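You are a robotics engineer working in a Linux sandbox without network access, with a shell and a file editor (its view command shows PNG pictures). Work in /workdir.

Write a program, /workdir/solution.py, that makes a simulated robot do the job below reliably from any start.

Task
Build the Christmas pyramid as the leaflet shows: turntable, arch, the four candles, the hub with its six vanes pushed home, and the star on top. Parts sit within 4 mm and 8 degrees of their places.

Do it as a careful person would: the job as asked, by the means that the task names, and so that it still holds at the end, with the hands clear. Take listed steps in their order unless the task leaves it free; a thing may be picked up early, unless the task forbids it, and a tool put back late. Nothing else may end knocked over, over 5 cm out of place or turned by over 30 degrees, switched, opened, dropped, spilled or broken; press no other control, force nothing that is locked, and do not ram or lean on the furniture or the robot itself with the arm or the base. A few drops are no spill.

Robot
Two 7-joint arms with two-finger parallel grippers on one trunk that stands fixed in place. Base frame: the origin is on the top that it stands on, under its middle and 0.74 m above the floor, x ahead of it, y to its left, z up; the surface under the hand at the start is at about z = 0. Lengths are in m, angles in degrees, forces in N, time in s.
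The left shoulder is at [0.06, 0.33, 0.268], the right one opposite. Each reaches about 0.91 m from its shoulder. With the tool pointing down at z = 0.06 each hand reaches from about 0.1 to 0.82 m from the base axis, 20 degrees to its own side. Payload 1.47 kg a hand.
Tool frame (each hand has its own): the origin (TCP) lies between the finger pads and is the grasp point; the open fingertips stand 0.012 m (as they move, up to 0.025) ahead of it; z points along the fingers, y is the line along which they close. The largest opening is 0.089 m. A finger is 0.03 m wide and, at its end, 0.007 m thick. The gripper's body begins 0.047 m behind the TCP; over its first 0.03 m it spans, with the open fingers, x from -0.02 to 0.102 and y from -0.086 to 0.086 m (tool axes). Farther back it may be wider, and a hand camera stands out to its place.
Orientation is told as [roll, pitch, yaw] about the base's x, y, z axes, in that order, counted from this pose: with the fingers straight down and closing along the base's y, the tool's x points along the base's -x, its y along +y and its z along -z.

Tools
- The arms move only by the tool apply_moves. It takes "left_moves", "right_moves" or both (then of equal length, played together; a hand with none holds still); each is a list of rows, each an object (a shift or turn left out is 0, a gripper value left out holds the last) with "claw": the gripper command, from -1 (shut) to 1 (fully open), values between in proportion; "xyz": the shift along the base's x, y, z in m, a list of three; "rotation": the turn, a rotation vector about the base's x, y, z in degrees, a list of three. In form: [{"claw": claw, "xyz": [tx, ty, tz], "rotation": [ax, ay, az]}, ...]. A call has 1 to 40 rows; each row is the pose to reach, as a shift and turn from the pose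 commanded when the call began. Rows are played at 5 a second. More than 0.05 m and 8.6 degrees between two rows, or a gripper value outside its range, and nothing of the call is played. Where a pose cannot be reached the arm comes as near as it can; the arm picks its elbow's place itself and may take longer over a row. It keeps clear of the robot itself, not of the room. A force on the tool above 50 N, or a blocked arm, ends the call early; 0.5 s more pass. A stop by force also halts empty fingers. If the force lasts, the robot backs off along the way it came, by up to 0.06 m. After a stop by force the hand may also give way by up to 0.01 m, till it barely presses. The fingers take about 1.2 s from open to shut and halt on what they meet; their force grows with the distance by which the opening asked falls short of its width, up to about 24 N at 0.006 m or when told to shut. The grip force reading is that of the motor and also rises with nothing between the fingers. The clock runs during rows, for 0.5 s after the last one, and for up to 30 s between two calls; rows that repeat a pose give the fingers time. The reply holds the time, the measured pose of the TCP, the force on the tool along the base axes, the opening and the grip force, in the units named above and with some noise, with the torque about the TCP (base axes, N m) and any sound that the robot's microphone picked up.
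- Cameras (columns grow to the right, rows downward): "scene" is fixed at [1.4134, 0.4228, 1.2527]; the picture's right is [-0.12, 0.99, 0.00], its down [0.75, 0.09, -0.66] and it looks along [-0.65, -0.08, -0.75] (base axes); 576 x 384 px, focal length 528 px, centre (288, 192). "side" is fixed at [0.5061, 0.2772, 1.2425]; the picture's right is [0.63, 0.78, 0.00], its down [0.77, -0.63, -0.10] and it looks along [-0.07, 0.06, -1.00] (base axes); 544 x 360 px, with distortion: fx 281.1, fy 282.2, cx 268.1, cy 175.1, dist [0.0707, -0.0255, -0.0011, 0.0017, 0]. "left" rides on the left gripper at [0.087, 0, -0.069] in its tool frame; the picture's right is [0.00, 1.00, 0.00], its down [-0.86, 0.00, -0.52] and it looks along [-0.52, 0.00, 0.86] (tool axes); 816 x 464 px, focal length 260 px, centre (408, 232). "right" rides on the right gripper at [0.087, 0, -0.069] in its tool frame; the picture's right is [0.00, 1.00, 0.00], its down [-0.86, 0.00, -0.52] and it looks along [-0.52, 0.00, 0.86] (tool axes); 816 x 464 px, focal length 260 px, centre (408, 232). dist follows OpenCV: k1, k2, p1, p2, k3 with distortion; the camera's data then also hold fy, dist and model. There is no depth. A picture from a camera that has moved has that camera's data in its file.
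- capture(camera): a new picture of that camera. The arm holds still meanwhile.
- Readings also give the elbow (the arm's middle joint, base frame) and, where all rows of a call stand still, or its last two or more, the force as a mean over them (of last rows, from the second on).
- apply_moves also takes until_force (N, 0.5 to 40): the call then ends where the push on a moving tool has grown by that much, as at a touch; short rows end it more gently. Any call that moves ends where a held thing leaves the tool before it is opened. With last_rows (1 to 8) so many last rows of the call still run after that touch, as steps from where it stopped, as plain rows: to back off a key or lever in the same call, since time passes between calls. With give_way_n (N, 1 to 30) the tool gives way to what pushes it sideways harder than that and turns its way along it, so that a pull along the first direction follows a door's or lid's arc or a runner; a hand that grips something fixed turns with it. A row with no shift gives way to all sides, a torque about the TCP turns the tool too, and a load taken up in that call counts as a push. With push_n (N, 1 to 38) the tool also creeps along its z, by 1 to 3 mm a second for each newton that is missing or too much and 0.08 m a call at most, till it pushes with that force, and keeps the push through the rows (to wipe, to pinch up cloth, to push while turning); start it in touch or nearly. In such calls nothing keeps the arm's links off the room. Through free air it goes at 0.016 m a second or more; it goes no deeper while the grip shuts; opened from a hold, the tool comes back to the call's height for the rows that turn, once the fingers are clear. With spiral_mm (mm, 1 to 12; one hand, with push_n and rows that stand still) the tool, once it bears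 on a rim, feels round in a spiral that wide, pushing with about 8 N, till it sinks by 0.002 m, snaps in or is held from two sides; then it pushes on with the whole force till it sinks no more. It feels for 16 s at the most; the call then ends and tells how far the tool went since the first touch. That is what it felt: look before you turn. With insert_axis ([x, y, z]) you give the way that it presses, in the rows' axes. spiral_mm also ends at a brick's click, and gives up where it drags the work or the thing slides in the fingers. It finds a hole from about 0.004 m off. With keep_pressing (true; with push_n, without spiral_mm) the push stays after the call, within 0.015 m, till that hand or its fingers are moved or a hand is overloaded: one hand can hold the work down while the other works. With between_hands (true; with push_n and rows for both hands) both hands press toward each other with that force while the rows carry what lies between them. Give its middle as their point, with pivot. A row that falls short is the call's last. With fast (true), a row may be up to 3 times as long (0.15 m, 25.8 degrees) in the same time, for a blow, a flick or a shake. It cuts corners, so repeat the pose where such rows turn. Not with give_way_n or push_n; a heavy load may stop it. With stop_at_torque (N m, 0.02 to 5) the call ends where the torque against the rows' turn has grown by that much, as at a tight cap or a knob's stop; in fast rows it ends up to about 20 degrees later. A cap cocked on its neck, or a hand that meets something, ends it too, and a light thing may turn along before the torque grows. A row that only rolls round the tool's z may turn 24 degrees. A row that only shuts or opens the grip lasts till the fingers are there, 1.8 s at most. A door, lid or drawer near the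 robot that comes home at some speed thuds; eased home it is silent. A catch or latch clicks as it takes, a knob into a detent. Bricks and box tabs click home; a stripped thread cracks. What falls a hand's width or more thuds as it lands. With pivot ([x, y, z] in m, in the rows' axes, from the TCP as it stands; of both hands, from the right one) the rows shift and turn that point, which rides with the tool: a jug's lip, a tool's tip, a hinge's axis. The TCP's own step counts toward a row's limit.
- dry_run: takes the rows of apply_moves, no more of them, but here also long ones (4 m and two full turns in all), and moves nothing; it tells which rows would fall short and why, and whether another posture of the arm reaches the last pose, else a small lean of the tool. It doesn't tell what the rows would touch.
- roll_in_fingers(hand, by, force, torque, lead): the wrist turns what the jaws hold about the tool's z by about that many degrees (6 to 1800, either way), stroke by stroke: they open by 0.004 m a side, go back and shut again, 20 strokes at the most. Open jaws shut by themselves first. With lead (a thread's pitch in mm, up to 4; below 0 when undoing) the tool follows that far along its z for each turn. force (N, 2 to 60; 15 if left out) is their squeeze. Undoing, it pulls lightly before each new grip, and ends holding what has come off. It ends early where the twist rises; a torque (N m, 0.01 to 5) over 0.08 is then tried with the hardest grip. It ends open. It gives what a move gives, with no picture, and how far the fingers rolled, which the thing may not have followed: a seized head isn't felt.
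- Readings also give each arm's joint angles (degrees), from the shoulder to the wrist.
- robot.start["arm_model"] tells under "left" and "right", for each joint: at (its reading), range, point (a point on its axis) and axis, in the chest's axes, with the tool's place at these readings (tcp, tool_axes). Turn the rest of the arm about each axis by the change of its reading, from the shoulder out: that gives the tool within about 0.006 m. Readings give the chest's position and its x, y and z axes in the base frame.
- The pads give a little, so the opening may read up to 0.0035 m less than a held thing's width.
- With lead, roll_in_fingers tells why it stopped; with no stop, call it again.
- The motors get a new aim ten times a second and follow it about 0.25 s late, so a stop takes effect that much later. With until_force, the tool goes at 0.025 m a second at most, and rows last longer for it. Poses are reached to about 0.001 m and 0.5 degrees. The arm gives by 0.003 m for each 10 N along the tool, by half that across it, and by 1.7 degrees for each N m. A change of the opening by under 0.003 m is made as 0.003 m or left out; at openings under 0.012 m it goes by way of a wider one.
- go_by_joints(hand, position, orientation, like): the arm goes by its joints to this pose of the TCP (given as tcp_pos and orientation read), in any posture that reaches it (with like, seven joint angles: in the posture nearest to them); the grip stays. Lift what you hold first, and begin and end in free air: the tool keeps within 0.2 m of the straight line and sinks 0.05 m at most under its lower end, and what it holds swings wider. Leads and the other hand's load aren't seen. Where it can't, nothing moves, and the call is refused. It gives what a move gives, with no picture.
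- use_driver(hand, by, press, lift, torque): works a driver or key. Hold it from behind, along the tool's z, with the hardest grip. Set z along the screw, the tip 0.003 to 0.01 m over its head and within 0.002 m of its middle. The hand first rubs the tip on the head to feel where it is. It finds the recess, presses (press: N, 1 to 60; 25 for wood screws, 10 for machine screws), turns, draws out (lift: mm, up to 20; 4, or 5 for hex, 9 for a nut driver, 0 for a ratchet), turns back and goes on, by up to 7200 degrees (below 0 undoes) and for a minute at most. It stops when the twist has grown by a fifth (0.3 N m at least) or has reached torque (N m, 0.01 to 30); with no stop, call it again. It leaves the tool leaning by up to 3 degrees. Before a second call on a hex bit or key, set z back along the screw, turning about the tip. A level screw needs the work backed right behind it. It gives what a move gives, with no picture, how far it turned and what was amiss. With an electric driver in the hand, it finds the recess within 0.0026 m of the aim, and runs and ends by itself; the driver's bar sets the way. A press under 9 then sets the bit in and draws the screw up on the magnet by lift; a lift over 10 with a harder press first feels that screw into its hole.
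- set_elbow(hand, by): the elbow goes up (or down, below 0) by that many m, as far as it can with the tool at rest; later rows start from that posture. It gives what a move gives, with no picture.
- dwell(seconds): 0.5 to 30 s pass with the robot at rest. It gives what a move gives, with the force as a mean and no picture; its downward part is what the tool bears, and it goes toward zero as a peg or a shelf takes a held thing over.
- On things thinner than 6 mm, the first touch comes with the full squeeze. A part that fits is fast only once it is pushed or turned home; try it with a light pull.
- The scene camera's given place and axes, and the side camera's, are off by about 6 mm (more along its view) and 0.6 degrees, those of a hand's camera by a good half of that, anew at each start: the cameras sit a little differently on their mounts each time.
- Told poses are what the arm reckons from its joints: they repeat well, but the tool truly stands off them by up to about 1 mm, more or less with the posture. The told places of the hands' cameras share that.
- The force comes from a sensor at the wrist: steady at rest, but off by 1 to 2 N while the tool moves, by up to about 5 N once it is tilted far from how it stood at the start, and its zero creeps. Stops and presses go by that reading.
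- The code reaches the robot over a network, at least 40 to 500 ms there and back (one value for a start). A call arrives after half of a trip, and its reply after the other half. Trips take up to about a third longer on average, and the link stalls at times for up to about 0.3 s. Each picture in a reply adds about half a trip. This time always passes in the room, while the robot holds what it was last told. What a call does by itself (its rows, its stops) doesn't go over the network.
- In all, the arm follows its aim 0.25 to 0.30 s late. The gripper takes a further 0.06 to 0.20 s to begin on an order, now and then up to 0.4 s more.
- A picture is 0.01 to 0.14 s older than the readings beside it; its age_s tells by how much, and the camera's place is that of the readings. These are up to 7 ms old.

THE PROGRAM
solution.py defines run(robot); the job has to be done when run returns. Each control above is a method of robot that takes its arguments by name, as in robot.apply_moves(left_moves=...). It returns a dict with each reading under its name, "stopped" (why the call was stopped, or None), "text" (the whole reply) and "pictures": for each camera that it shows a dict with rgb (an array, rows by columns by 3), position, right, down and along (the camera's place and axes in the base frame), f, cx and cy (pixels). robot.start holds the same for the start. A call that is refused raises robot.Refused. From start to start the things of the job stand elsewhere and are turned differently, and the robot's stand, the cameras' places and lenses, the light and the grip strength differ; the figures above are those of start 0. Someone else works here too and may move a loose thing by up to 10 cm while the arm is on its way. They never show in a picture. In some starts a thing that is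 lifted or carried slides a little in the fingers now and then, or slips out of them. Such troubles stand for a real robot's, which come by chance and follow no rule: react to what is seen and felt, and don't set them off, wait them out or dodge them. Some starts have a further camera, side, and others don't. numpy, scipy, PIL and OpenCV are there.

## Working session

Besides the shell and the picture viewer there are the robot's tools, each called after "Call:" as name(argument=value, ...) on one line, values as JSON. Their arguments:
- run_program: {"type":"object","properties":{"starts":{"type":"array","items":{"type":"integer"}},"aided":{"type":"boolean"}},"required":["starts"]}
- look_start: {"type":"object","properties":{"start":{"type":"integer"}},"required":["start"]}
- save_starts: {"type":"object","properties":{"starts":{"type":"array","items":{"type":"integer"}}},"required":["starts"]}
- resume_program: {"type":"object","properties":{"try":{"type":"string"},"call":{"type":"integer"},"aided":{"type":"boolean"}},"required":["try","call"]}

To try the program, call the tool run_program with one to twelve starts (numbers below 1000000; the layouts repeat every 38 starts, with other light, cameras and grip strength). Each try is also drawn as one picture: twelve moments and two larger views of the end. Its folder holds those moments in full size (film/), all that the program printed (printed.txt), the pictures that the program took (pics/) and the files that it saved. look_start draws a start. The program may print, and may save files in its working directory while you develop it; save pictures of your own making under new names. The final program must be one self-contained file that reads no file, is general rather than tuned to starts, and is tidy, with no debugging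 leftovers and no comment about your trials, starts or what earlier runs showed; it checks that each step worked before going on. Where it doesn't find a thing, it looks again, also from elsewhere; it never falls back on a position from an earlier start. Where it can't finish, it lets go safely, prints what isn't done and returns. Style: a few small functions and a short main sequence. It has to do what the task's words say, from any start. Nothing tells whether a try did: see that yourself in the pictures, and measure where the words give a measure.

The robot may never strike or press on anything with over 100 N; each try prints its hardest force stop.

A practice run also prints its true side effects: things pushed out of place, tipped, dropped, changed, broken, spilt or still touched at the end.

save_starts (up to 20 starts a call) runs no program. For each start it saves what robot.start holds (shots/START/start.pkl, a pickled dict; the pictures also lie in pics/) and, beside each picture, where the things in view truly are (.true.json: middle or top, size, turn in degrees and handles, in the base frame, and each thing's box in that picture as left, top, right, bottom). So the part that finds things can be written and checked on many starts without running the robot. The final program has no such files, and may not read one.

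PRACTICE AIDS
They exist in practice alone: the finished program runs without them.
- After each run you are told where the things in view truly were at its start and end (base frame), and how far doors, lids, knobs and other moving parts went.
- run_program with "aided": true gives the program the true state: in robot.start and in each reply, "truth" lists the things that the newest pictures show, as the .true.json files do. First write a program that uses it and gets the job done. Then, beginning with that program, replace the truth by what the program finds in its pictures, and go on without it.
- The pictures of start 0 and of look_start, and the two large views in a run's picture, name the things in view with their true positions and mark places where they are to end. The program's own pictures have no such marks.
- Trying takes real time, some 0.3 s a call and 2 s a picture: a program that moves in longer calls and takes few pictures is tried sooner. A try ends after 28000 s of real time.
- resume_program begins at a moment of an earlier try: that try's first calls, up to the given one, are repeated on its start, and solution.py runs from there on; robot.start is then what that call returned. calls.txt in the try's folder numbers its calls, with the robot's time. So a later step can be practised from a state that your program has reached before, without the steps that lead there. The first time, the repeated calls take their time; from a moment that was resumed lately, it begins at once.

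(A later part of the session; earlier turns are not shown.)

Call:
run_program(starts=[1000,1001,1002,1004,1003,1005,1006,1008,1009,1010], aided=true)

```text
start 1000: the program ran to its end; ended at 1863 s after 804 calls; force stops 0; side effects: none; picture: runs/036_start1000/film.png
truly, at the start (base frame, m): pyramid turntable middle [0.251, 0.068, 0.11], turned -108.0 degrees; pyramid arch middle [0.153, 0.086, 0.094], turned 54.0 degrees; pyramid hub middle [0.464, 0.053, 0.019], turned 28.0 degrees; pyramid star middle [0.127, 0.158, 0.026], turned 136.0 degrees; pyramid vane middle [0.67, 0.253, 0.055], turned -19.0 degrees; pyramid vane middle [0.689, 0.31, 0.055], turned -19.0 degrees; pyramid vane middle [0.708, 0.366, 0.055], turned -19.0 degrees; pyramid vane middle [0.622, 0.269, 0.055], turned -19.0 degrees; pyramid vane middle [0.642, 0.326, 0.055], turned -19.0 degrees; pyramid vane middle [0.661, 0.383, 0.055], turned -19.0 degrees; pyramid candle middle [0.545, 0.413, 0.049], turned 58.0 degrees; pyramid candle middle [0.567, 0.448, 0.049], turned 58.0 degrees; pyramid candle middle [0.59, 0.484, 0.049], turned 58.0 degrees; pyramid candle middle [0.612, 0.519, 0.049], turned 58.0 degrees; leaflet middle [0.369, 0.653, 0.133], turned 61.0 degrees; pyramid base middle [0.4, 0.237, 0.019], turned 45.0 degrees
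truly, at the end (base frame, m): pyramid turntable middle [0.4, 0.237, 0.12], turned -104.0 degrees; pyramid arch middle [0.4, 0.237, 0.102], turned 45.0 degrees; pyramid hub middle [0.4, 0.237, 0.217], turned 80.0 degrees; pyramid star middle [0.4, 0.237, 0.25], turned 80.0 degrees; pyramid vane middle [0.357, 0.273, 0.212], turned 140.0 degrees; pyramid vane middle [0.543, 0.81, 0.014], turned -139.0 degrees; pyramid vane middle [0.453, 0.256, 0.212], turned 20.0 degrees; pyramid vane middle [0.347, 0.218, 0.212], turned -160.0 degrees; pyramid vane middle [0.443, 0.201, 0.211], turned -40.0 degrees; pyramid vane middle [0.39, 0.182, 0.211], turned -100.0 degrees; pyramid candle middle [0.319, 0.237, 0.057], turned 45.0 degrees; pyramid candle middle [0.4, 0.318, 0.057], turned 168.0 degrees; pyramid candle middle [0.481, 0.237, 0.057], turned -15.0 degrees; pyramid candle middle [0.4, 0.156, 0.057], turned -15.0 degrees; leaflet middle [0.347, 0.66, 0.133], turned 67.0 degrees

start 1001: the program ran to its end; ended at 1549 s after 641 calls; force stops 0; side effects: none; picture: runs/036_start1001/film.png
truly, at the start (base frame, m): pyramid turntable middle [0.233, -0.139, 0.098], turned 42.0 degrees; pyramid arch middle [0.16, 0.091, 0.094], turned 58.0 degrees; pyramid hub middle [0.381, -0.022, 0.019], turned 55.0 degrees; pyramid star middle [0.502, 0.13, 0.026], turned -119.0 degrees; pyramid vane middle [0.604, 0.282, 0.055], turned -37.0 degrees; pyramid vane middle [0.64, 0.33, 0.055], turned -37.0 degrees; pyramid vane middle [0.676, 0.378, 0.055], turned -37.0 degrees; pyramid vane middle [0.564, 0.312, 0.055], turned -37.0 degrees; pyramid vane middle [0.6, 0.36, 0.055], turned -37.0 degrees; pyramid vane middle [0.636, 0.408, 0.055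], turned -37.0 degrees; pyramid candle middle [0.51, 0.465, 0.049], turned 24.0 degrees; pyramid candle middle [0.548, 0.482, 0.049], turned 24.0 degrees; pyramid candle middle [0.586, 0.5, 0.049], turned 24.0 degrees; pyramid candle middle [0.625, 0.517, 0.049], turned 24.0 degrees; leaflet middle [0.323, 0.59, 0.133], turned 61.0 degrees; pyramid base middle [0.4, 0.237, 0.019], turned 45.0 degrees
truly, at the end (base frame, m): pyramid turntable middle [0.4, 0.237, 0.12], turned 76.0 degrees; pyramid arch middle [0.4, 0.237, 0.102], turned 45.0 degrees; pyramid hub middle [0.4, 0.237, 0.217], turned 80.0 degrees; pyramid star middle [0.4, 0.237, 0.25], turned -101.0 degrees; pyramid vane middle [0.347, 0.218, 0.212], turned -161.0 degrees; pyramid vane middle [0.357, 0.273, 0.212], turned 139.0 degrees; pyramid vane middle [0.41, 0.292, 0.212], turned 79.0 degrees; pyramid vane middle [0.453, 0.256, 0.212], turned 19.0 degrees; pyramid vane middle [0.443, 0.2, 0.212], turned -41.0 degrees; pyramid vane middle [0.39, 0.181, 0.212], turned -101.0 degrees; pyramid candle middle [0.481, 0.237, 0.057], turned -75.0 degrees; pyramid candle middle [0.4, 0.156, 0.057], turned -15.0 degrees; pyramid candle middle [0.4, 0.318, 0.057], turned 166.0 degrees; pyramid candle middle [0.319, 0.237, 0.057], turned 45.0 degrees; leaflet middle [0.323, 0.59, 0.133], turned 61.0 degrees

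start 1002: the program ran to its end; ended at 708 s after 321 calls; force stops 0; side effects: none; picture: runs/036_start1002/film.png
truly, at the start (base frame, m): pyramid turntable middle [0.096, 0.178, 0.098], turned -114.0 degrees; pyramid arch middle [0.152, 0.122, 0.094], turned 73.0 degrees; pyramid hub middle [0.327, -0.006, 0.019], turned 25.0 degrees; pyramid star middle [0.606, 0.18, 0.026], turned -159.0 degrees; pyramid vane middle [0.679, 0.293, 0.055], turned -55.0 degrees; pyramid vane middle [0.729, 0.327, 0.055], turned -55.0 degrees; pyramid vane middle [0.778, 0.361, 0.055], turned -55.0 degrees; pyramid vane middle [0.651, 0.334, 0.055], turned -55.0 degrees; pyramid vane middle [0.7, 0.368, 0.055], turned -55.0 degrees; pyramid vane middle [0.75, 0.402, 0.055], turned -55.0 degrees; pyramid candle middle [0.527, 0.376, 0.049], turned 37.0 degrees; pyramid candle middle [0.561, 0.401, 0.049], turned 37.0 degrees; pyramid candle middle [0.594, 0.426, 0.049], turned 37.0 degrees; pyramid candle middle [0.628, 0.451, 0.049], turned 37.0 degrees; leaflet middle [0.53, 0.709, 0.133], turned 31.0 degrees; candle block middle [0.577, 0.414, 0.012], turned 37.0 degrees
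truly, at the end (base frame, m): pyramid turntable middle [0.4, 0.237, 0.12], turned 16.0 degrees; pyramid arch middle [0.4, 0.237, 0.102], turned 45.0 degrees; pyramid hub middle [0.4, 0.237, 0.217], turned 130.0 degrees; pyramid star middle [0.606, 0.18, 0.026], turned -159.0 degrees; pyramid vane middle [0.364, 0.28, 0.211], turned 130.0 degrees; pyramid vane middle [0.714, 0.373, 0.054], turned 124.0 degrees; pyramid vane middle [0.778, 0.361, 0.055], turned -55.0 degrees; pyramid vane middle [0.651, 0.334, 0.055], turned -55.0 degrees; pyramid vane middle [0.696, 0.373, 0.055], turned 126.0 degrees; pyramid vane middle [0.75, 0.402, 0.055], turned -55.0 degrees; pyramid candle middle [0.319, 0.237, 0.057], turned 45.0 degrees; pyramid candle middle [0.4, 0.318, 0.057], turned 165.0 degrees; pyramid candle middle [0.481, 0.238, 0.057], turned -15.0 degrees; pyramid candle middle [0.4, 0.156, 0.057], turned -45.0 degrees; leaflet middle [0.53, 0.709, 0.133], turned 31.0 degrees

start 1004: the program ran to its end; ended at 1260 s after 590 calls; force stops 0; side effects: none; picture: runs/036_start1004/film.png
truly, at the start (base frame, m): pyramid turntable middle [0.14, -0.016, 0.098], turned 143.0 degrees; pyramid arch middle [0.12, 0.128, 0.094], turned 31.0 degrees; pyramid hub middle [0.292, 0.004, 0.019], turned 44.0 degrees; pyramid star middle [0.486, 0.063, 0.026], turned 38.0 degrees; pyramid vane middle [0.599, 0.237, 0.055], turned -30.0 degrees; pyramid vane middle [0.629, 0.289, 0.055], turned -30.0 degrees; pyramid vane middle [0.66, 0.341, 0.055], turned -30.0 degrees; pyramid vane middle [0.556, 0.262, 0.055], turned -30.0 degrees; pyramid vane middle [0.586, 0.314, 0.055], turned -30.0 degrees; pyramid vane middle [0.616, 0.366, 0.055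], turned -30.0 degrees; pyramid candle middle [0.459, 0.367, 0.049], turned 72.0 degrees; pyramid candle middle [0.473, 0.406, 0.049], turned 72.0 degrees; pyramid candle middle [0.486, 0.446, 0.049], turned 72.0 degrees; pyramid candle middle [0.499, 0.486, 0.049], turned 72.0 degrees; leaflet middle [0.308, 0.651, 0.133], turned 54.0 degrees; candle block middle [0.479, 0.426, 0.012], turned 72.0 degrees
truly, at the end (base frame, m): pyramid turntable middle [0.364, 0.201, 0.12], turned 82.0 degrees; pyramid arch middle [0.364, 0.201, 0.102], turned 45.0 degrees; pyramid hub middle [0.364, 0.201, 0.217], turned -165.0 degrees; pyramid star middle [0.365, 0.201, 0.25], turned 74.0 degrees; pyramid vane middle [0.349, 0.147, 0.212], turned -106.0 degrees; pyramid vane middle [0.404, 0.161, 0.212], turned -46.0 degrees; pyramid vane middle [0.38, 0.255, 0.212], turned 74.0 degrees; pyramid vane middle [0.419, 0.215, 0.212], turned 14.0 degrees; pyramid vane middle [0.325, 0.241, 0.212], turned 134.0 degrees; pyramid vane middle [0.31, 0.187, 0.212], turned -166.0 degrees; pyramid candle middle [0.283, 0.202, 0.057], turned 75.0 degrees; pyramid candle middle [0.364, 0.282, 0.057], turned 165.0 degrees; pyramid candle middle [0.364, 0.121, 0.057], turned -15.0 degrees; pyramid candle middle [0.445, 0.201, 0.057], turned -15.0 degrees; leaflet middle [0.308, 0.651, 0.133], turned 54.0 degrees; candle block middle [0.479, 0.426, 0.012], turned 71.0 degrees

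start 1003: the program ran to its end; ended at 430 s after 150 calls; force stops 0; side effects: none; picture: runs/036_start1003/film.png
truly, at the start (base frame, m): pyramid turntable middle [0.101, 0.138, 0.098], turned 69.0 degrees; pyramid arch middle [0.174, 0.103, 0.094], turned 53.0 degrees; pyramid hub middle [0.348, -0.05, 0.019], turned 40.0 degrees; pyramid star middle [0.263, -0.115, 0.026], turned -145.0 degrees; pyramid vane middle [0.68, 0.307, 0.055], turned -20.0 degrees; pyramid vane middle [0.7, 0.363, 0.055], turned -20.0 degrees; pyramid vane middle [0.721, 0.42, 0.055], turned -20.0 degrees; pyramid vane middle [0.633, 0.324, 0.055], turned -20.0 degrees; pyramid vane middle [0.653, 0.38, 0.055], turned -20.0 degrees; pyramid vane middle [0.674, 0.437, 0.055], turned -20.0 degrees; pyramid candle middle [0.512, 0.401, 0.049], turned 57.0 degrees; pyramid candle middle [0.535, 0.436, 0.049], turned 57.0 degrees; pyramid candle middle [0.559, 0.471, 0.049], turned 57.0 degrees; pyramid candle middle [0.582, 0.506, 0.049], turned 57.0 degrees; leaflet middle [0.478, 0.677, 0.133], turned 54.0 degrees; candle block middle [0.547, 0.453, 0.012], turned 57.0 degrees
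truly, at the end (base frame, m): pyramid turntable middle [0.4, 0.237, 0.12], turned 106.0 degrees; pyramid arch middle [0.162, 0.113, 0.093], turned 53.0 degrees; pyramid hub middle [0.348, -0.05, 0.019], turned 40.0 degrees; pyramid star middle [0.263, -0.115, 0.026], turned -145.0 degrees; pyramid vane middle [0.68, 0.307, 0.055], turned -20.0 degrees; pyramid vane middle [0.7, 0.363, 0.055], turned -20.0 degrees; pyramid vane middle [0.721, 0.42, 0.055], turned -20.0 degrees; pyramid vane middle [0.633, 0.324, 0.055], turned -20.0 degrees; pyramid vane middle [0.653, 0.38, 0.055], turned -20.0 degrees; pyramid vane middle [0.674, 0.437, 0.055], turned -20.0 degrees; pyramid candle middle [0.512, 0.401, 0.049], turned 57.0 degrees; pyramid candle middle [0.535, 0.436, 0.049], turned 57.0 degrees; pyramid candle middle [0.559, 0.471, 0.049], turned 57.0 degrees; pyramid candle middle [0.582, 0.506, 0.049], turned 57.0 degrees; leaflet middle [0.478, 0.677, 0.133], turned 54.0 degrees; candle block middle [0.547, 0.453, 0.012], turned 57.0 degrees

start 1005: the program ran to its end; ended at 395 s after 136 calls; force stops 0; side effects: pyramid arch on the floor; picture: runs/036_start1005/film.png
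truly, at the start (base frame, m): pyramid turntable middle [0.206, -0.132, 0.098], turned -64.0 degrees; pyramid arch middle [0.153, 0.147, 0.094], turned 30.0 degrees; pyramid hub middle [0.377, 0.047, 0.019], turned 42.0 degrees; pyramid star middle [0.499, 0.135, 0.026], turned -134.0 degrees; pyramid vane middle [0.684, 0.293, 0.055], turned -20.0 degrees; pyramid vane middle [0.704, 0.35, 0.055], turned -20.0 degrees; pyramid vane middle [0.724, 0.406, 0.055], turned -20.0 degrees; pyramid vane middle [0.637, 0.31, 0.055], turned -20.0 degrees; pyramid vane middle [0.657, 0.366, 0.055], turned -20.0 degrees; pyramid vane middle [0.677, 0.423, 0.055], turned -20.0 degrees; pyramid candle middle [0.496, 0.424, 0.049], turned 31.0 degrees; pyramid candle middle [0.532, 0.445, 0.049], turned 31.0 degrees; pyramid candle middle [0.568, 0.466, 0.049], turned 31.0 degrees; pyramid candle middle [0.604, 0.488, 0.049], turned 31.0 degrees; candle block middle [0.55, 0.456, 0.012], turned 31.0 degrees; leaflet middle [0.558, 0.699, 0.133], turned 46.0 degrees
truly, at the end (base frame, m): pyramid turntable middle [0.4, 0.237, 0.12], turned -93.0 degrees; pyramid arch middle [-0.143, -0.281, -0.658], turned 46.0 degrees; pyramid hub middle [0.377, 0.047, 0.019], turned 42.0 degrees; pyramid star middle [0.499, 0.135, 0.026], turned -134.0 degrees; pyramid vane middle [0.684, 0.293, 0.055], turned -20.0 degrees; pyramid vane middle [0.704, 0.35, 0.055], turned -20.0 degrees; pyramid vane middle [0.724, 0.406, 0.055], turned -20.0 degrees; pyramid vane middle [0.637, 0.31, 0.055], turned -20.0 degrees; pyramid vane middle [0.657, 0.366, 0.055], turned -20.0 degrees; pyramid vane middle [0.677, 0.423, 0.055], turned -20.0 degrees; pyramid candle middle [0.496, 0.424, 0.049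], turned 31.0 degrees; pyramid candle middle [0.532, 0.445, 0.049], turned 31.0 degrees; pyramid candle middle [0.568, 0.466, 0.049], turned 31.0 degrees; pyramid candle middle [0.604, 0.488, 0.049], turned 31.0 degrees; leaflet middle [0.558, 0.699, 0.133], turned 46.0 degrees

start 1006: the program ran to its end; ended at 412 s after 172 calls; force stops 0; side effects: none; picture: runs/036_start1006/film.png
truly, at the start (base frame, m): pyramid turntable middle [0.156, 0.214, 0.098], turned 137.0 degrees; pyramid arch middle [0.171, 0.069, 0.094], turned 32.0 degrees; pyramid hub middle [0.429, 0.014, 0.019], turned 44.0 degrees; pyramid star middle [0.344, -0.05, 0.026], turned -12.0 degrees; pyramid vane middle [0.597, 0.299, 0.055], turned -51.0 degrees; pyramid vane middle [0.644, 0.336, 0.055], turned -51.0 degrees; pyramid vane middle [0.691, 0.374, 0.055], turned -51.0 degrees; pyramid vane middle [0.566, 0.338, 0.055], turned -51.0 degrees; pyramid vane middle [0.612, 0.375, 0.055], turned -51.0 degrees; pyramid vane middle [0.659, 0.413, 0.055], turned -51.0 degrees; pyramid candle middle [0.514, 0.425, 0.049], turned 49.0 degrees; pyramid candle middle [0.542, 0.456, 0.049], turned 49.0 degrees; pyramid candle middle [0.569, 0.488, 0.049], turned 49.0 degrees; pyramid candle middle [0.597, 0.52, 0.049], turned 49.0 degrees; leaflet middle [0.422, 0.621, 0.133], turned 34.0 degrees; pyramid base middle [0.4, 0.237, 0.019], turned 45.0 degrees
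truly, at the end (base frame, m): pyramid turntable middle [0.4, 0.235, 0.12], turned -165.0 degrees; pyramid arch middle [0.399, 0.236, 0.102], turned 45.0 degrees; pyramid hub middle [0.429, 0.014, 0.019], turned 44.0 degrees; pyramid star middle [0.344, -0.05, 0.026], turned -12.0 degrees; pyramid vane middle [0.597, 0.299, 0.055], turned -51.0 degrees; pyramid vane middle [0.644, 0.336, 0.055], turned -51.0 degrees; pyramid vane middle [0.691, 0.374, 0.055], turned -51.0 degrees; pyramid vane middle [0.566, 0.338, 0.055], turned -51.0 degrees; pyramid vane middle [0.612, 0.375, 0.055], turned -51.0 degrees; pyramid vane middle [0.659, 0.413, 0.055], turned -51.0 degrees; pyramid candle middle [0.53, 0.313, 0.037], turned -4.0 degrees; pyramid candle middle [0.542, 0.456, 0.049], turned 49.0 degrees; pyramid candle middle [0.569, 0.488, 0.049], turned 49.0 degrees; pyramid candle middle [0.597, 0.52, 0.049], turned 49.0 degrees; leaflet middle [0.422, 0.621, 0.133], turned 34.0 degrees

start 1008: the program ran to its end; ended at 422 s after 181 calls; force stops 0; side effects: none; picture: runs/036_start1008/film.png
truly, at the start (base frame, m): pyramid turntable middle [0.129, 0.181, 0.098], turned 169.0 degrees; pyramid arch middle [0.204, 0.089, 0.094], turned 44.0 degrees; pyramid hub middle [0.394, 0.004, 0.019], turned 27.0 degrees; pyramid star middle [0.106, -0.072, 0.026], turned -84.0 degrees; pyramid vane middle [0.68, 0.276, 0.055], turned -44.0 degrees; pyramid vane middle [0.722, 0.32, 0.055], turned -44.0 degrees; pyramid vane middle [0.763, 0.363, 0.055], turned -44.0 degrees; pyramid vane middle [0.644, 0.311, 0.055], turned -44.0 degrees; pyramid vane middle [0.686, 0.354, 0.055], turned -44.0 degrees; pyramid vane middle [0.727,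 0.398, 0.055], turned -44.0 degrees; pyramid candle middle [0.543, 0.358, 0.049], turned 80.0 degrees; pyramid candle middle [0.55, 0.399, 0.049], turned 80.0 degrees; pyramid candle middle [0.558, 0.441, 0.049], turned 80.0 degrees; pyramid candle middle [0.566, 0.482, 0.049], turned 80.0 degrees; leaflet middle [0.411, 0.628, 0.133], turned 58.0 degrees; candle block middle [0.554, 0.42, 0.012], turned 80.0 degrees
truly, at the end (base frame, m): pyramid turntable middle [0.4, 0.236, 0.12], turned -45.0 degrees; pyramid arch middle [0.4, 0.237, 0.102], turned 45.0 degrees; pyramid hub middle [0.394, 0.004, 0.019], turned 27.0 degrees; pyramid star middle [0.106, -0.072, 0.026], turned -84.0 degrees; pyramid vane middle [0.68, 0.276, 0.055], turned -44.0 degrees; pyramid vane middle [0.722, 0.32, 0.055], turned -44.0 degrees; pyramid vane middle [0.763, 0.363, 0.055], turned -44.0 degrees; pyramid vane middle [0.644, 0.311, 0.055], turned -44.0 degrees; pyramid vane middle [0.686, 0.354, 0.055], turned -44.0 degrees; pyramid vane middle [0.727, 0.398, 0.055], turned -44.0 degrees; pyramid candle middle [0.543, 0.358, 0.049], turned 80.0 degrees; pyramid candle middle [0.55, 0.399, 0.049], turned 80.0 degrees; pyramid candle middle [0.558, 0.441, 0.049], turned 80.0 degrees; pyramid candle middle [0.465, 0.451, 0.037], turned 54.0 degrees; leaflet middle [0.411, 0.628, 0.133], turned 58.0 degrees

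start 1009: the program ran to its end; ended at 386 s after 138 calls; force stops 0; side effects: none; picture: runs/036_start1009/film.png
truly, at the start (base frame, m): pyramid turntable middle [0.221, 0.109, 0.11], turned -142.0 degrees; pyramid arch middle [0.155, 0.175, 0.094], turned 15.0 degrees; pyramid hub middle [0.332, 0.0, 0.019], turned 14.0 degrees; pyramid star middle [0.238, -0.073, 0.026], turned 117.0 degrees; pyramid vane middle [0.685, 0.296, 0.055], turned -31.0 degrees; pyramid vane middle [0.716, 0.348, 0.055], turned -31.0 degrees; pyramid vane middle [0.748, 0.399, 0.055], turned -31.0 degrees; pyramid vane middle [0.643, 0.322, 0.055], turned -31.0 degrees; pyramid vane middle [0.674, 0.373, 0.055], turned -31.0 degrees; pyramid vane middle [0.705, 0.425, 0.055], turned -31.0 degrees; pyramid candle middle [0.435, 0.414, 0.049], turned 70.0 degrees; pyramid candle middle [0.45, 0.454, 0.049], turned 70.0 degrees; pyramid candle middle [0.465, 0.493, 0.049], turned 70.0 degrees; pyramid candle middle [0.479, 0.533, 0.049], turned 70.0 degrees; candle block middle [0.457, 0.474, 0.012], turned 70.0 degrees; leaflet middle [0.283, 0.652, 0.133], turned 38.0 degrees
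truly, at the end (base frame, m): pyramid turntable middle [0.4, 0.237, 0.12], turned -134.0 degrees; pyramid arch middle [0.274, 0.203, 0.079], turned -167.0 degrees; pyramid hub middle [0.332, 0.0, 0.019], turned 14.0 degrees; pyramid star middle [0.238, -0.073, 0.026], turned 117.0 degrees; pyramid vane middle [0.685, 0.296, 0.055], turned -31.0 degrees; pyramid vane middle [0.716, 0.348, 0.055], turned -31.0 degrees; pyramid vane middle [0.748, 0.399, 0.055], turned -31.0 degrees; pyramid vane middle [0.643, 0.322, 0.055], turned -31.0 degrees; pyramid vane middle [0.674, 0.373, 0.055], turned -31.0 degrees; pyramid vane middle [0.705, 0.425, 0.055], turned -31.0 degrees; pyramid candle middle [0.435, 0.414, 0.049], turned 70.0 degrees; pyramid candle middle [0.45, 0.454, 0.049], turned 70.0 degrees; pyramid candle middle [0.465, 0.493, 0.049], turned 70.0 degrees; pyramid candle middle [0.479, 0.533, 0.049], turned 70.0 degrees; leaflet middle [0.283, 0.652, 0.133], turned 38.0 degrees; candle block middle [0.457, 0.474, 0.012], turned 70.0 degrees

start 1010: the program ran to its end; ended at 940 s after 403 calls; force stops 0; side effects: none; picture: runs/036_start1010/film.png
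truly, at the start (base frame, m): pyramid turntable middle [0.105, 0.16, 0.098], turned 28.0 degrees; pyramid arch middle [0.156, 0.063, 0.094], turned 54.0 degrees; pyramid hub middle [0.416, 0.014, 0.019], turned 37.0 degrees; pyramid star middle [0.274, -0.169, 0.026], turned 101.0 degrees; pyramid vane middle [0.617, 0.332, 0.055], turned -54.0 degrees; pyramid vane middle [0.666, 0.368, 0.055], turned -54.0 degrees; pyramid vane middle [0.714, 0.403, 0.055], turned -54.0 degrees; pyramid vane middle [0.588, 0.373, 0.055], turned -54.0 degrees; pyramid vane middle [0.636, 0.408, 0.055], turned -54.0 degrees; pyramid vane middle [0.685, 0.443, 0.055], turned -54.0 degrees; pyramid candle middle [0.449, 0.391, 0.049], turned 35.0 degrees; pyramid candle middle [0.484, 0.414, 0.049], turned 35.0 degrees; pyramid candle middle [0.518, 0.438, 0.049], turned 35.0 degrees; pyramid candle middle [0.553, 0.462, 0.049], turned 35.0 degrees; leaflet middle [0.426, 0.635, 0.133], turned 46.0 degrees; candle block middle [0.501, 0.426, 0.012], turned 35.0 degrees
truly, at the end (base frame, m): pyramid turntable middle [0.4, 0.237, 0.12], turned 74.0 degrees; pyramid arch middle [0.399, 0.237, 0.102], turned 45.0 degrees; pyramid hub middle [0.4, 0.237, 0.217], turned 74.0 degrees; pyramid star middle [0.399, 0.238, 0.25], turned -166.0 degrees; pyramid vane middle [0.617, 0.332, 0.055], turned -54.0 degrees; pyramid vane middle [0.666, 0.368, 0.055], turned -54.0 degrees; pyramid vane middle [0.714, 0.403, 0.055], turned -54.0 degrees; pyramid vane middle [0.588, 0.373, 0.055], turned -54.0 degrees; pyramid vane middle [0.636, 0.408, 0.055], turned -54.0 degrees; pyramid vane middle [0.685, 0.443, 0.055], turned -54.0 degrees; pyramid candle middle [0.318, 0.237, 0.057], turned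 155.0 degrees; pyramid candle middle [0.48, 0.236, 0.057], turned 88.0 degrees; pyramid candle middle [0.399, 0.156, 0.057], turned -15.0 degrees; pyramid candle middle [0.4, 0.318, 0.057], turned 165.0 degrees; leaflet middle [0.425, 0.636, 0.133], turned 46.0 degrees; candle block middle [0.501, 0.426, 0.012], turned 34.0 degrees
```

```bash
cd /workdir; ls; wc -l src/*.py; ls runs | tail -20; cat dev/mk.sh; cat dev/sum.sh; cat dev/st.sh; cat dev/ed.py
```

```text
__pycache__
cases
dev
pics
runs
shots
solution.py
src
start0
tmp
  226 src/1_geometry.py
   81 src/2_things.py
  294 src/3_sight.py
  292 src/4_motion.py
  243 src/5_cell.py
  386 src/6_job.py
 1522 total
030_start237
030_start238
030_start239
031_start137
031_start214
031_start219
031_start230
031_start238
031_start31
035_start137
036_start1000
036_start1001
036_start1002
036_start1003
036_start1004
036_start1005
036_start1006
036_start1008
036_start1009
036_start1010
#!/bin/bash
# [DROP=dict] [ONLY=tuple] mk.sh [run calls]: development build, optionally fast-forwarding through the first calls of a recorded try
cd /workdir
cat src/[1-6]*.py dev/tail.py > solution.py
cat src/[1-6]*.py > tmp/lib.py
if [ -n "$1" ]; then sed -i "s#^REPLAY = .*#REPLAY = ('/workdir/runs/$1/calls.pkl', $2)#" solution.py; fi
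if [ -n "$DROP" ]; then sed -i "s#^DROP = .*#DROP = $DROP#" solution.py; fi
if [ -n "$ONLY" ]; then sed -i "s#^ONLY = .*#ONLY = $ONLY#" solution.py; fi
python -m py_compile solution.py
#!/bin/bash
# sum.sh NNN: short account of each try of that run
cd /workdir
for d in runs/$1_*; do
OMP_NUM_THREADS=1 python dev/ev.py $(basename $d) | cut -c1-150 | grep -v "${2:-XXX}" | head -12
grep -E "^(=====|Trying|Not done|The pyr|DROP|   height|   REF|[A-Za-z<>_.]*(Error|Trouble))" $d/log.txt | sed -E 's/^   height \[ *[^ ]+ +[^ ]+ +([^ ]+) *\]/\1/; s/^===== (..).*/|\1/; s/^   REFUSED.*/REF/; s/^Trying again, as the /!/; s/ is not where it was/ gone/; s/([0-9])\.([0-9])[0-9]/\1.\2/g' | tr '\n' ' ' | cut -c1-1100; echo
grep 'leant' $d/log.txt | cut -c1-200 | head -3
done
#!/bin/bash
# st.sh run: the story of a try without the routine lines
grep -vE "^   \[|^   see|^      maybe|^   watch|^   off|^\{" /workdir/runs/$1/log.txt | tail -n +9 | cut -c1-${2:-130} | uniq | awk '{ if (!($0 in seen) || $0 ~ /^(=====|DROP)/ && prev !~ /^Trying again, as no grasp/) print; seen[$0]=1; prev=$0 }'
def sub(f,a,b):
    f='/workdir/src/'+{1:'1_geometry',2:'2_things',3:'3_sight',4:'4_motion',5:'5_cell',6:'6_job'}[f]+'.py'
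    s=open(f).read(); assert s.count(a)==1,(f,a,s.count(a)); open(f,'w').write(s.replace(a,b))
```

```bash
cd /workdir; cat src/1*.py src/2*.py
```

```text
"""Builds the Christmas pyramid from the parts on the table, as the leaflet shows.

Every thing is a small solid model. It is found by its colour in the pictures of the hand cameras
and then fitted to their edges; the same models keep the arms clear. Lengths are in mm, angles in
degrees, and a pose is a 4 x 4 matrix.
"""
import contextlib
import copy
import itertools
from collections import Counter, namedtuple

import cv2
import numpy as np
from numpy.linalg import inv, norm
from scipy.ndimage import binary_opening, maximum_filter
from scipy.sparse.csgraph import dijkstra
from scipy.spatial.distance import cdist
from scipy.spatial.transform import Rotation


class Hopeless(Exception):
    """The job can't be finished."""


class Trouble(Exception):
    """A step did not work."""


class NoWay(Trouble):
    """An arm can't get somewhere."""


class Missing(Trouble):
    """A thing has to be looked for again."""

    def __init__(self, thing, why="is not where it was"):
        super().__init__(f"the {NAMES[thing.shape]} {why}")
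        self.thing = thing


# ---------------------------------------------------------------- geometry

def pose(at=(0, 0, 0), turn=(0, 0, 0)):
    T = np.eye(4)
    T[:3, :3], T[:3, 3] = Rotation.from_rotvec(turn, degrees=True).as_matrix(), at
    return T


def pose_of_axes(at, axes):
    return pose(at, Rotation.from_matrix(np.transpose(axes)).as_rotvec(degrees=True))


def shift(x=0, y=0, z=0):
    return pose((x, y, z))


def turn(x=0, y=0, z=0):
    return pose(turn=(x, y, z))


def turn_of(T):
    return Rotation.from_matrix(T[..., :3, :3]).as_rotvec(degrees=True)


def bearing_of(v):
    return np.degrees(np.arctan2(v[1], v[0]))


def yaw_of(T):
    return bearing_of(T[:, 0])


def tilt_of(T):
    return np.degrees(np.arccos(np.clip(T[2, 2], -1, 1)))


def level(T):
    """The pose set upright, if it leans only a little."""
    return shift(*T[:3, 3]) @ turn(z=yaw_of(T)) if tilt_of(T) < 10 else T


def apply(T, points):
    return np.asarray(points) @ np.swapaxes(T[..., :3, :3], -1, -2) + T[..., None, :3, 3]


def unit(v):
    return v / np.maximum(norm(v, axis=-1, keepdims=True), 1e-9)


def one_per_cell(places, size):
    """The indices of the first place in each cell of a grid."""
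    return np.unique(places // size, axis=0, return_index=True)[1]


class Frame:
    """A pose within a parent frame. With a shape it is a thing that is seen and kept clear of."""

    def __init__(self, local=np.eye(4), parent=None, shape=None):
        self.local, self.parent, self.shape = local, parent, shape

    @property
    def pose(self):
        return self.parent.pose @ self.local if self.parent else self.local

    @property
    def chain(self):
        """This frame and those that carry it."""
        return [self, *(self.parent.chain if self.parent else ())]

    @property
    def stack(self):
        """This thing and the things that it stands on."""
        return [frame for frame in self.chain if frame.shape]

    @property
    def holder(self):
        """The thing that this frame is fixed to, if any."""
        return next((frame for frame in self.chain[1:] if frame.shape), None)

    def rides_on(self, frame):
        return frame in self.chain

    def attach(self, parent):
        self.local, self.parent = inv(parent.pose) @ self.pose, parent

    def hides(self, eye, points):
        back = inv(self.pose)
        return self.shape.hides(apply(back, [eye])[0], apply(back, points))


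class Shape:
    """Convex solids, each a stack of corner loops, and marks: (loop, normal) drawn on their faces."""

    def __init__(self, solids, marks=()):
        self.solids = [np.asarray(loops, float) for loops in solids]
        edges, planes = zip(*map(self.edges_and_planes, self.solids))
        self.planes = np.vstack(planes)
        self.first = np.cumsum([0] + [len(p) for p in planes[:-1]])
        corners = np.vstack([loops.reshape(-1, 3) for loops in self.solids])
        self.centre = (corners.min(0) + corners.max(0)) / 2
        self.radius = norm(corners - self.centre, axis=1).max()
        edges = np.vstack(edges)
        middle, seam = edges[:, :2].mean(1), False
        for face, across in ((edges[:, 2], edges[:, 3]), (edges[:, 3], edges[:, 2])):
            under, over = (self.distance(middle + 0.6 * across + k * face) for k in (-0.6, 0.6))
            seam = seam | ((under < 0) & (over > 0))
        drawn = [np.stack([loop, np.roll(loop, -1, 0), loop * 0 + n, loop * 0 + n], 1) for loop, n in marks]
        self.start, self.end, self.face1, self.face2 = np.vstack([edges[~seam], *drawn]).transpose(1, 0, 2)
        self.sharp = (self.face1 * self.face2).sum(1) < 0.6
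        self.sharp[(~seam).sum():] = True
        self.points = np.linspace(self.start, self.end, 13).reshape(-1, 3)

    @staticmethod
    def edges_and_planes(loops):
        """Edges as (start, end, normal, normal) and bounding planes as (normal, offset)."""
        after = np.roll(loops, -1, 1)
        sides = unit(np.cross(after[:-1] - loops[1:], after[1:] - loops[:-1]))
        caps = unit(np.cross(loops, after).sum(1))[[0, -1], None].repeat(loops.shape[1], 1)
        faces, on = np.vstack([caps[:1], sides, caps[1:]]), np.vstack([loops[:1], loops])
        faces *= np.sign(((on - loops.mean((0, 1))) * faces).sum(2))[..., None]
        around = np.stack([loops, after, faces[:-1], faces[1:]], 2)
        along = np.stack([loops[:-1], loops[1:], faces[1:-1], np.roll(faces[1:-1], 1, 1)], 2)
        normals = np.vstack([faces.reshape(-1, 3), np.eye(3), -np.eye(3)])
        planes = np.c_[normals, (loops @ normals.T).max((0, 1))]
        return np.vstack([around, along]).reshape(-1, 4, 3), np.unique(planes.round(5), axis=0)

    def distance(self, points):
        """A lower bound of each point's distance from the shape, below zero inside it."""
        return np.maximum.reduceat(points @ self.planes[:, :3].T - self.planes[:, 3], self.first, 1).min(1)

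    def contour(self, eye, project, spacing):
        """Points on the edges that face the eye, evenly spaced in the projection, and the edges' directions."""
        front1, front2 = (((eye - self.start) * normal).sum(1) > 0 for normal in (self.face1, self.face2))
        shown = (front1 != front2) | (front1 & self.sharp)
        end, back = self.end[shown], (self.start - self.end)[shown]
        length = norm(project(end + back) - project(end), axis=1).clip(1e-6, 600)
        marks = np.arange(spacing / 2, length.sum(), spacing)
        k = np.searchsorted(length.cumsum(), marks)
        points = end[k] + back[k] * ((length.cumsum()[k] - marks) / length[k])[:, None]
        seen = ~self.hides(eye, points)
        return points[seen], unit(back[k])[seen]

    def hides(self, eye, points):
        """Which of the points have the shape between them and the eye."""
        rays = points - eye
        hidden = norm(np.cross(unit(rays), self.centre - eye), axis=1) < self.radius
        rate = rays[hidden] @ self.planes[:, :3].T + 1e-9
        cut = (self.planes[:, 3] - 0.2 - self.planes[:, :3] @ eye) / rate
        enters = np.maximum.reduceat(np.where(rate < 0, cut, 0), self.first, 1).clip(0)
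        leaves = np.minimum.reduceat(np.where(rate > 0, cut, 1), self.first, 1).clip(None, 1)
        hidden[hidden] = (enters < leaves).any(1)
        return hidden


def ring(r, z, x=0, y=0, n=24):
    a = (np.arange(n) + 0.5) * 2 * np.pi / n
    return np.c_[x + r * np.cos(a), y + r * np.sin(a), np.full(n, z)]


def oblong(w, d, z, x=0, y=0):
    return np.array([(x + i * w / 2, y + j * d / 2, z) for i, j in ((1, 1), (-1, 1), (-1, -1), (1, -1))])


def lathe(profile, x=0, y=0, n=24):
    return np.array([ring(r, z, x, y, n) for r, z in profile])


def box(w, d, z0, z1, x=0, y=0):
    return np.array([oblong(w, d, z, x, y) for z in (z0, z1)])


def slab(w, d, corner=6):
    """A board with rounded corners."""
    loops = lathe([(corner, 0), (corner, 12)], n=16)
    return loops + np.sign(loops) * (w / 2 - corner, d / 2 - corner, 0)


def plate(outline, thickness, y=0):
    """An outline in the x-z plane, given a thickness."""
    return np.array([[(x, y + side * thickness / 2, z) for x, z in outline] for side in (-1, 1)])


def mirrored(half):
    return half + [(-x, z) for x, z in reversed(half)]


# ---------------------------------------------------------------- the things, each with its foot at z = 0

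UP = (0, 0, 1)
SIDES = (-1, 1)
CUPS = [(57.3 * i, 57.3 * j) for i in SIDES for j in SIDES]
COLLARS = (-63, -21, 21, 63)
HOUSINGS = [(x, 25 * j) for j in SIDES for x in (-60, 0, 60)]
SLOTS = [turn(z=a) @ shift(28, 0, 14) @ turn(x=35) @ turn(y=90) @ turn(z=-90) for a in range(0, 360, 60)]
TREES = [(31 * np.cos(a), 31 * np.sin(a)) for a in np.radians((90, 210, 330))]
BOUGHS = ([(12.4, 33), (4.7, 48)], [(9.9, 48), (3.4, 65)], [(6.9, 65), (0.3, 82)])

BASE = Shape(
    [lathe([(99.8, 1), (99.8, 12.4), (95.8, 20)], n=64), lathe([(9, 20), (9, 38)]),
     *(box(20.4, 22.2, 20, 38, 64 * i) for i in SIDES), *(lathe([(10.85, 20), (10.85, 34)], *c) for c in CUPS)],
    [(ring(3.3, 38), UP), *((oblong(12.8, 14.8, 38, 64 * i), UP) for i in SIDES),
     *((ring(7.5, 34, *c), UP) for c in CUPS)])
TURNTABLE = Shape(
    [lathe([(46, 20), (46, 26)], n=48), lathe([(6.9, 26), (6.9, 128), (3.5, 136)]), lathe([(3, 0), (3, 20)], n=12),
     lathe([(3, 136), (3, 191.5), (1.2, 196)], n=12), *(lathe(b, *t, n=16) for t in TREES for b in BOUGHS)])
ARCH = Shape(
    [box(32, 14, 150, 164),
     *(plate([(58 * i, 0), (70 * i, 0), (70 * i, 106), (58 * i, 100.5)], 14) for i in SIDES),
     *(plate([(58 * i, 100.5), (70 * i, 106), (16 * i, 164), (16 * i, 150)], 14) for i in SIDES)],
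    [(ring(3.55, 164), UP)])
CANDLE = Shape([lathe([(7, 0), (7, 66), (1.3, 74.5)])])
HUB = Shape(
    [lathe([(32.33, 0), (32.33, 26)], n=6), lathe([(2.9, 26), (2.9, 38)], n=12)],
    [(apply(slot, oblong(12.6, 3.6, 0)), slot[:3, 2]) for slot in SLOTS])
VANE = Shape([plate(mirrored([(6, 18), (21, 73.5), (14, 86)]), 3), box(12, 3, 0, 18)])
STAR = Shape(
    [lathe([(7.8, 0), (7.8, 13.5), (2, 22)]),
     *(apply(shift(z=30) @ turn(y=a), plate([(0, 0), (5.3, 7.3), (0, 21), (-5.3, 7.3)], 4)) for a in range(0, 360, 72))])
BOARD = Shape(
    [slab(180, 130), lathe([(8, 12), (8, 30)], 0, -35), *(box(20.4, 22.2, 12, 30, 64 * i, 45) for i in SIDES)])
BLOCK = Shape([slab(170, 55), *(lathe([(11, 12), (11, 24)], x) for x in COLLARS)])
RACK = Shape([slab(190, 95, 8), *(box(20, 11, 12, 24, *h) for h in HOUSINGS)])
LEAFLET = Shape([[oblong(420, 3, 0, 0, -95), oblong(420, 3, 266, 0, 52)], box(420, 192, 0, 2)])
TRUNK = Shape(
    [lathe([(53, 0), (53, 55)], n=12), box(170, 64, 55, 110, -43), lathe([(24, 110), (24, 900)], -25, n=12),
     *(lathe([(r, 0), (r, top)], 60, 330 * i, n=12) for i in SIDES for r, top in ((80, 130), (66, 300)))])
WALLS = np.array([(0.707, -0.707, 0, 386), (0.707, 0.707, 0, 480), (1, 0, 0, 210)])  # normal and offset

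# The things that stand on the table: the turn after which each looks the same, and its colour at some heights.
LOOKS = {
    BASE: (180, {16: "wood"}), LEAFLET: (360, {1: "white"}), RACK: (180, {10: "wood"}), BLOCK: (180, {10: "wood"}),
    BOARD: (360, {10: "wood"}), TURNTABLE: (120, {24: "wood", 36: "fir", 52: "fir"}), HUB: (60, {8: "red", 22: "red"}),
    STAR: (180, {4: "wood", 12: "wood", 30: "wood"})}
NAMES = {BASE: "base", TURNTABLE: "turntable", ARCH: "arch", CANDLE: "candle", HUB: "hub", VANE: "vane", STAR: "star",
         BOARD: "parts board", BLOCK: "candle block", RACK: "vane rack", LEAFLET: "leaflet"}

# What holds the other parts at first, and the seats of all parts in the leaflet's order.
HOMES = {ARCH: (BOARD, [shift(0, 45, 12)]), CANDLE: (BLOCK, [shift(x, 0, 12) for x in COLLARS]),
         VANE: (RACK, [shift(*housing, 12) for housing in HOUSINGS])}
SEATS = {TURNTABLE: (BASE, [shift(z=22)]), ARCH: (BASE, [shift(z=20)]), CANDLE: (BASE, [shift(*c, 20) for c in CUPS]),
         HUB: (TURNTABLE, [shift(z=176)]), VANE: (HUB, [slot @ shift(z=-15) for slot in SLOTS]),
         STAR: (HUB, [shift(z=26)])}

# How a fallen part looks and lies: its colour, points that have it, its centre of mass and its rests.
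Fall = namedtuple("Fall", "colour points weight rests")
FALLS = {
    TURNTABLE: Fall("wood", [(0, 0, 23), *ring(36, 23, n=5), (0, 0, 95), (0, 0, 120)], (0, 0, 50),
                    [turn(x=tilt) for tilt in (25, 45, 65, 90, 105)]),
    ARCH: Fall("wood", [(0, 0, 157), *((64 * i, 0, z) for i in SIDES for z in (20, 90))], (0, 0, 90), [turn(x=90)]),
    CANDLE: Fall("red", [(0, 0, z) for z in (33, 8, 58)], (0, 0, 34), [turn(x=90)]),
    HUB: Fall("red", ring(18, 13, n=6), (0, 0, 13), [turn(y=tilt) for tilt in (0, 90, 155)]),
    VANE: Fall("wood", [(0, 0, 60), (0, 0, 35), (0, 0, 9), (12, 0, 73), (-12, 0, 73)], (0, 0, 54), [turn(x=90)]),
    STAR: Fall("wood", [(0, 0, 7), (0, 0, 30)], (0, 0, 15), [turn(x=98)])}

# How a part is handled: the turn between equal seatings, how deep it goes into its seat and with
# what push (N), and its grips. The first is the usual one; the others also take it where it lies.
Kind = namedtuple("Kind", "seat_turn depth push grips")
Grip = namedtuple("Grip", "at width opening yaws")
FACES, EDGES, ANY = (0, 180), (90, 270), range(0, 360, 30)
KINDS = {
    TURNTABLE: Kind(30, 16, 3, [Grip((0, 0, 165), 6, 45, ANY), Grip((0, 0, 110), 14, 40, ANY)]),
    ARCH: Kind(180, 48, 5, [Grip((0, 0, 158), 14, 45, FACES), *(Grip((64 * i, 0, 80), 12, 28, EDGES) for i in SIDES)]),
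    CANDLE: Kind(30, 14, 5, [Grip((0, 0, 55), 14, 36, ANY), Grip((0, 0, 45), 14, 26, ANY)]),
    HUB: Kind(30, 20, 3, [Grip((0, 0, 17), 56, 76, ANY[1::2]), Grip((0, 0, 15), 64, 80, ANY[::2])]),
    VANE: Kind(180, 15, 8, [Grip((0, 0, 68), 3, 25, FACES), Grip((0, 0, 72), 42, 52, EDGES),
                            Grip((0, 0, 4), 12, 19, EDGES)]),
    STAR: Kind(60, 12, 3, [Grip((0, 0, 44.5), 4, 30, FACES), Grip((0, 0, 36), 40, 52, EDGES)])}
```

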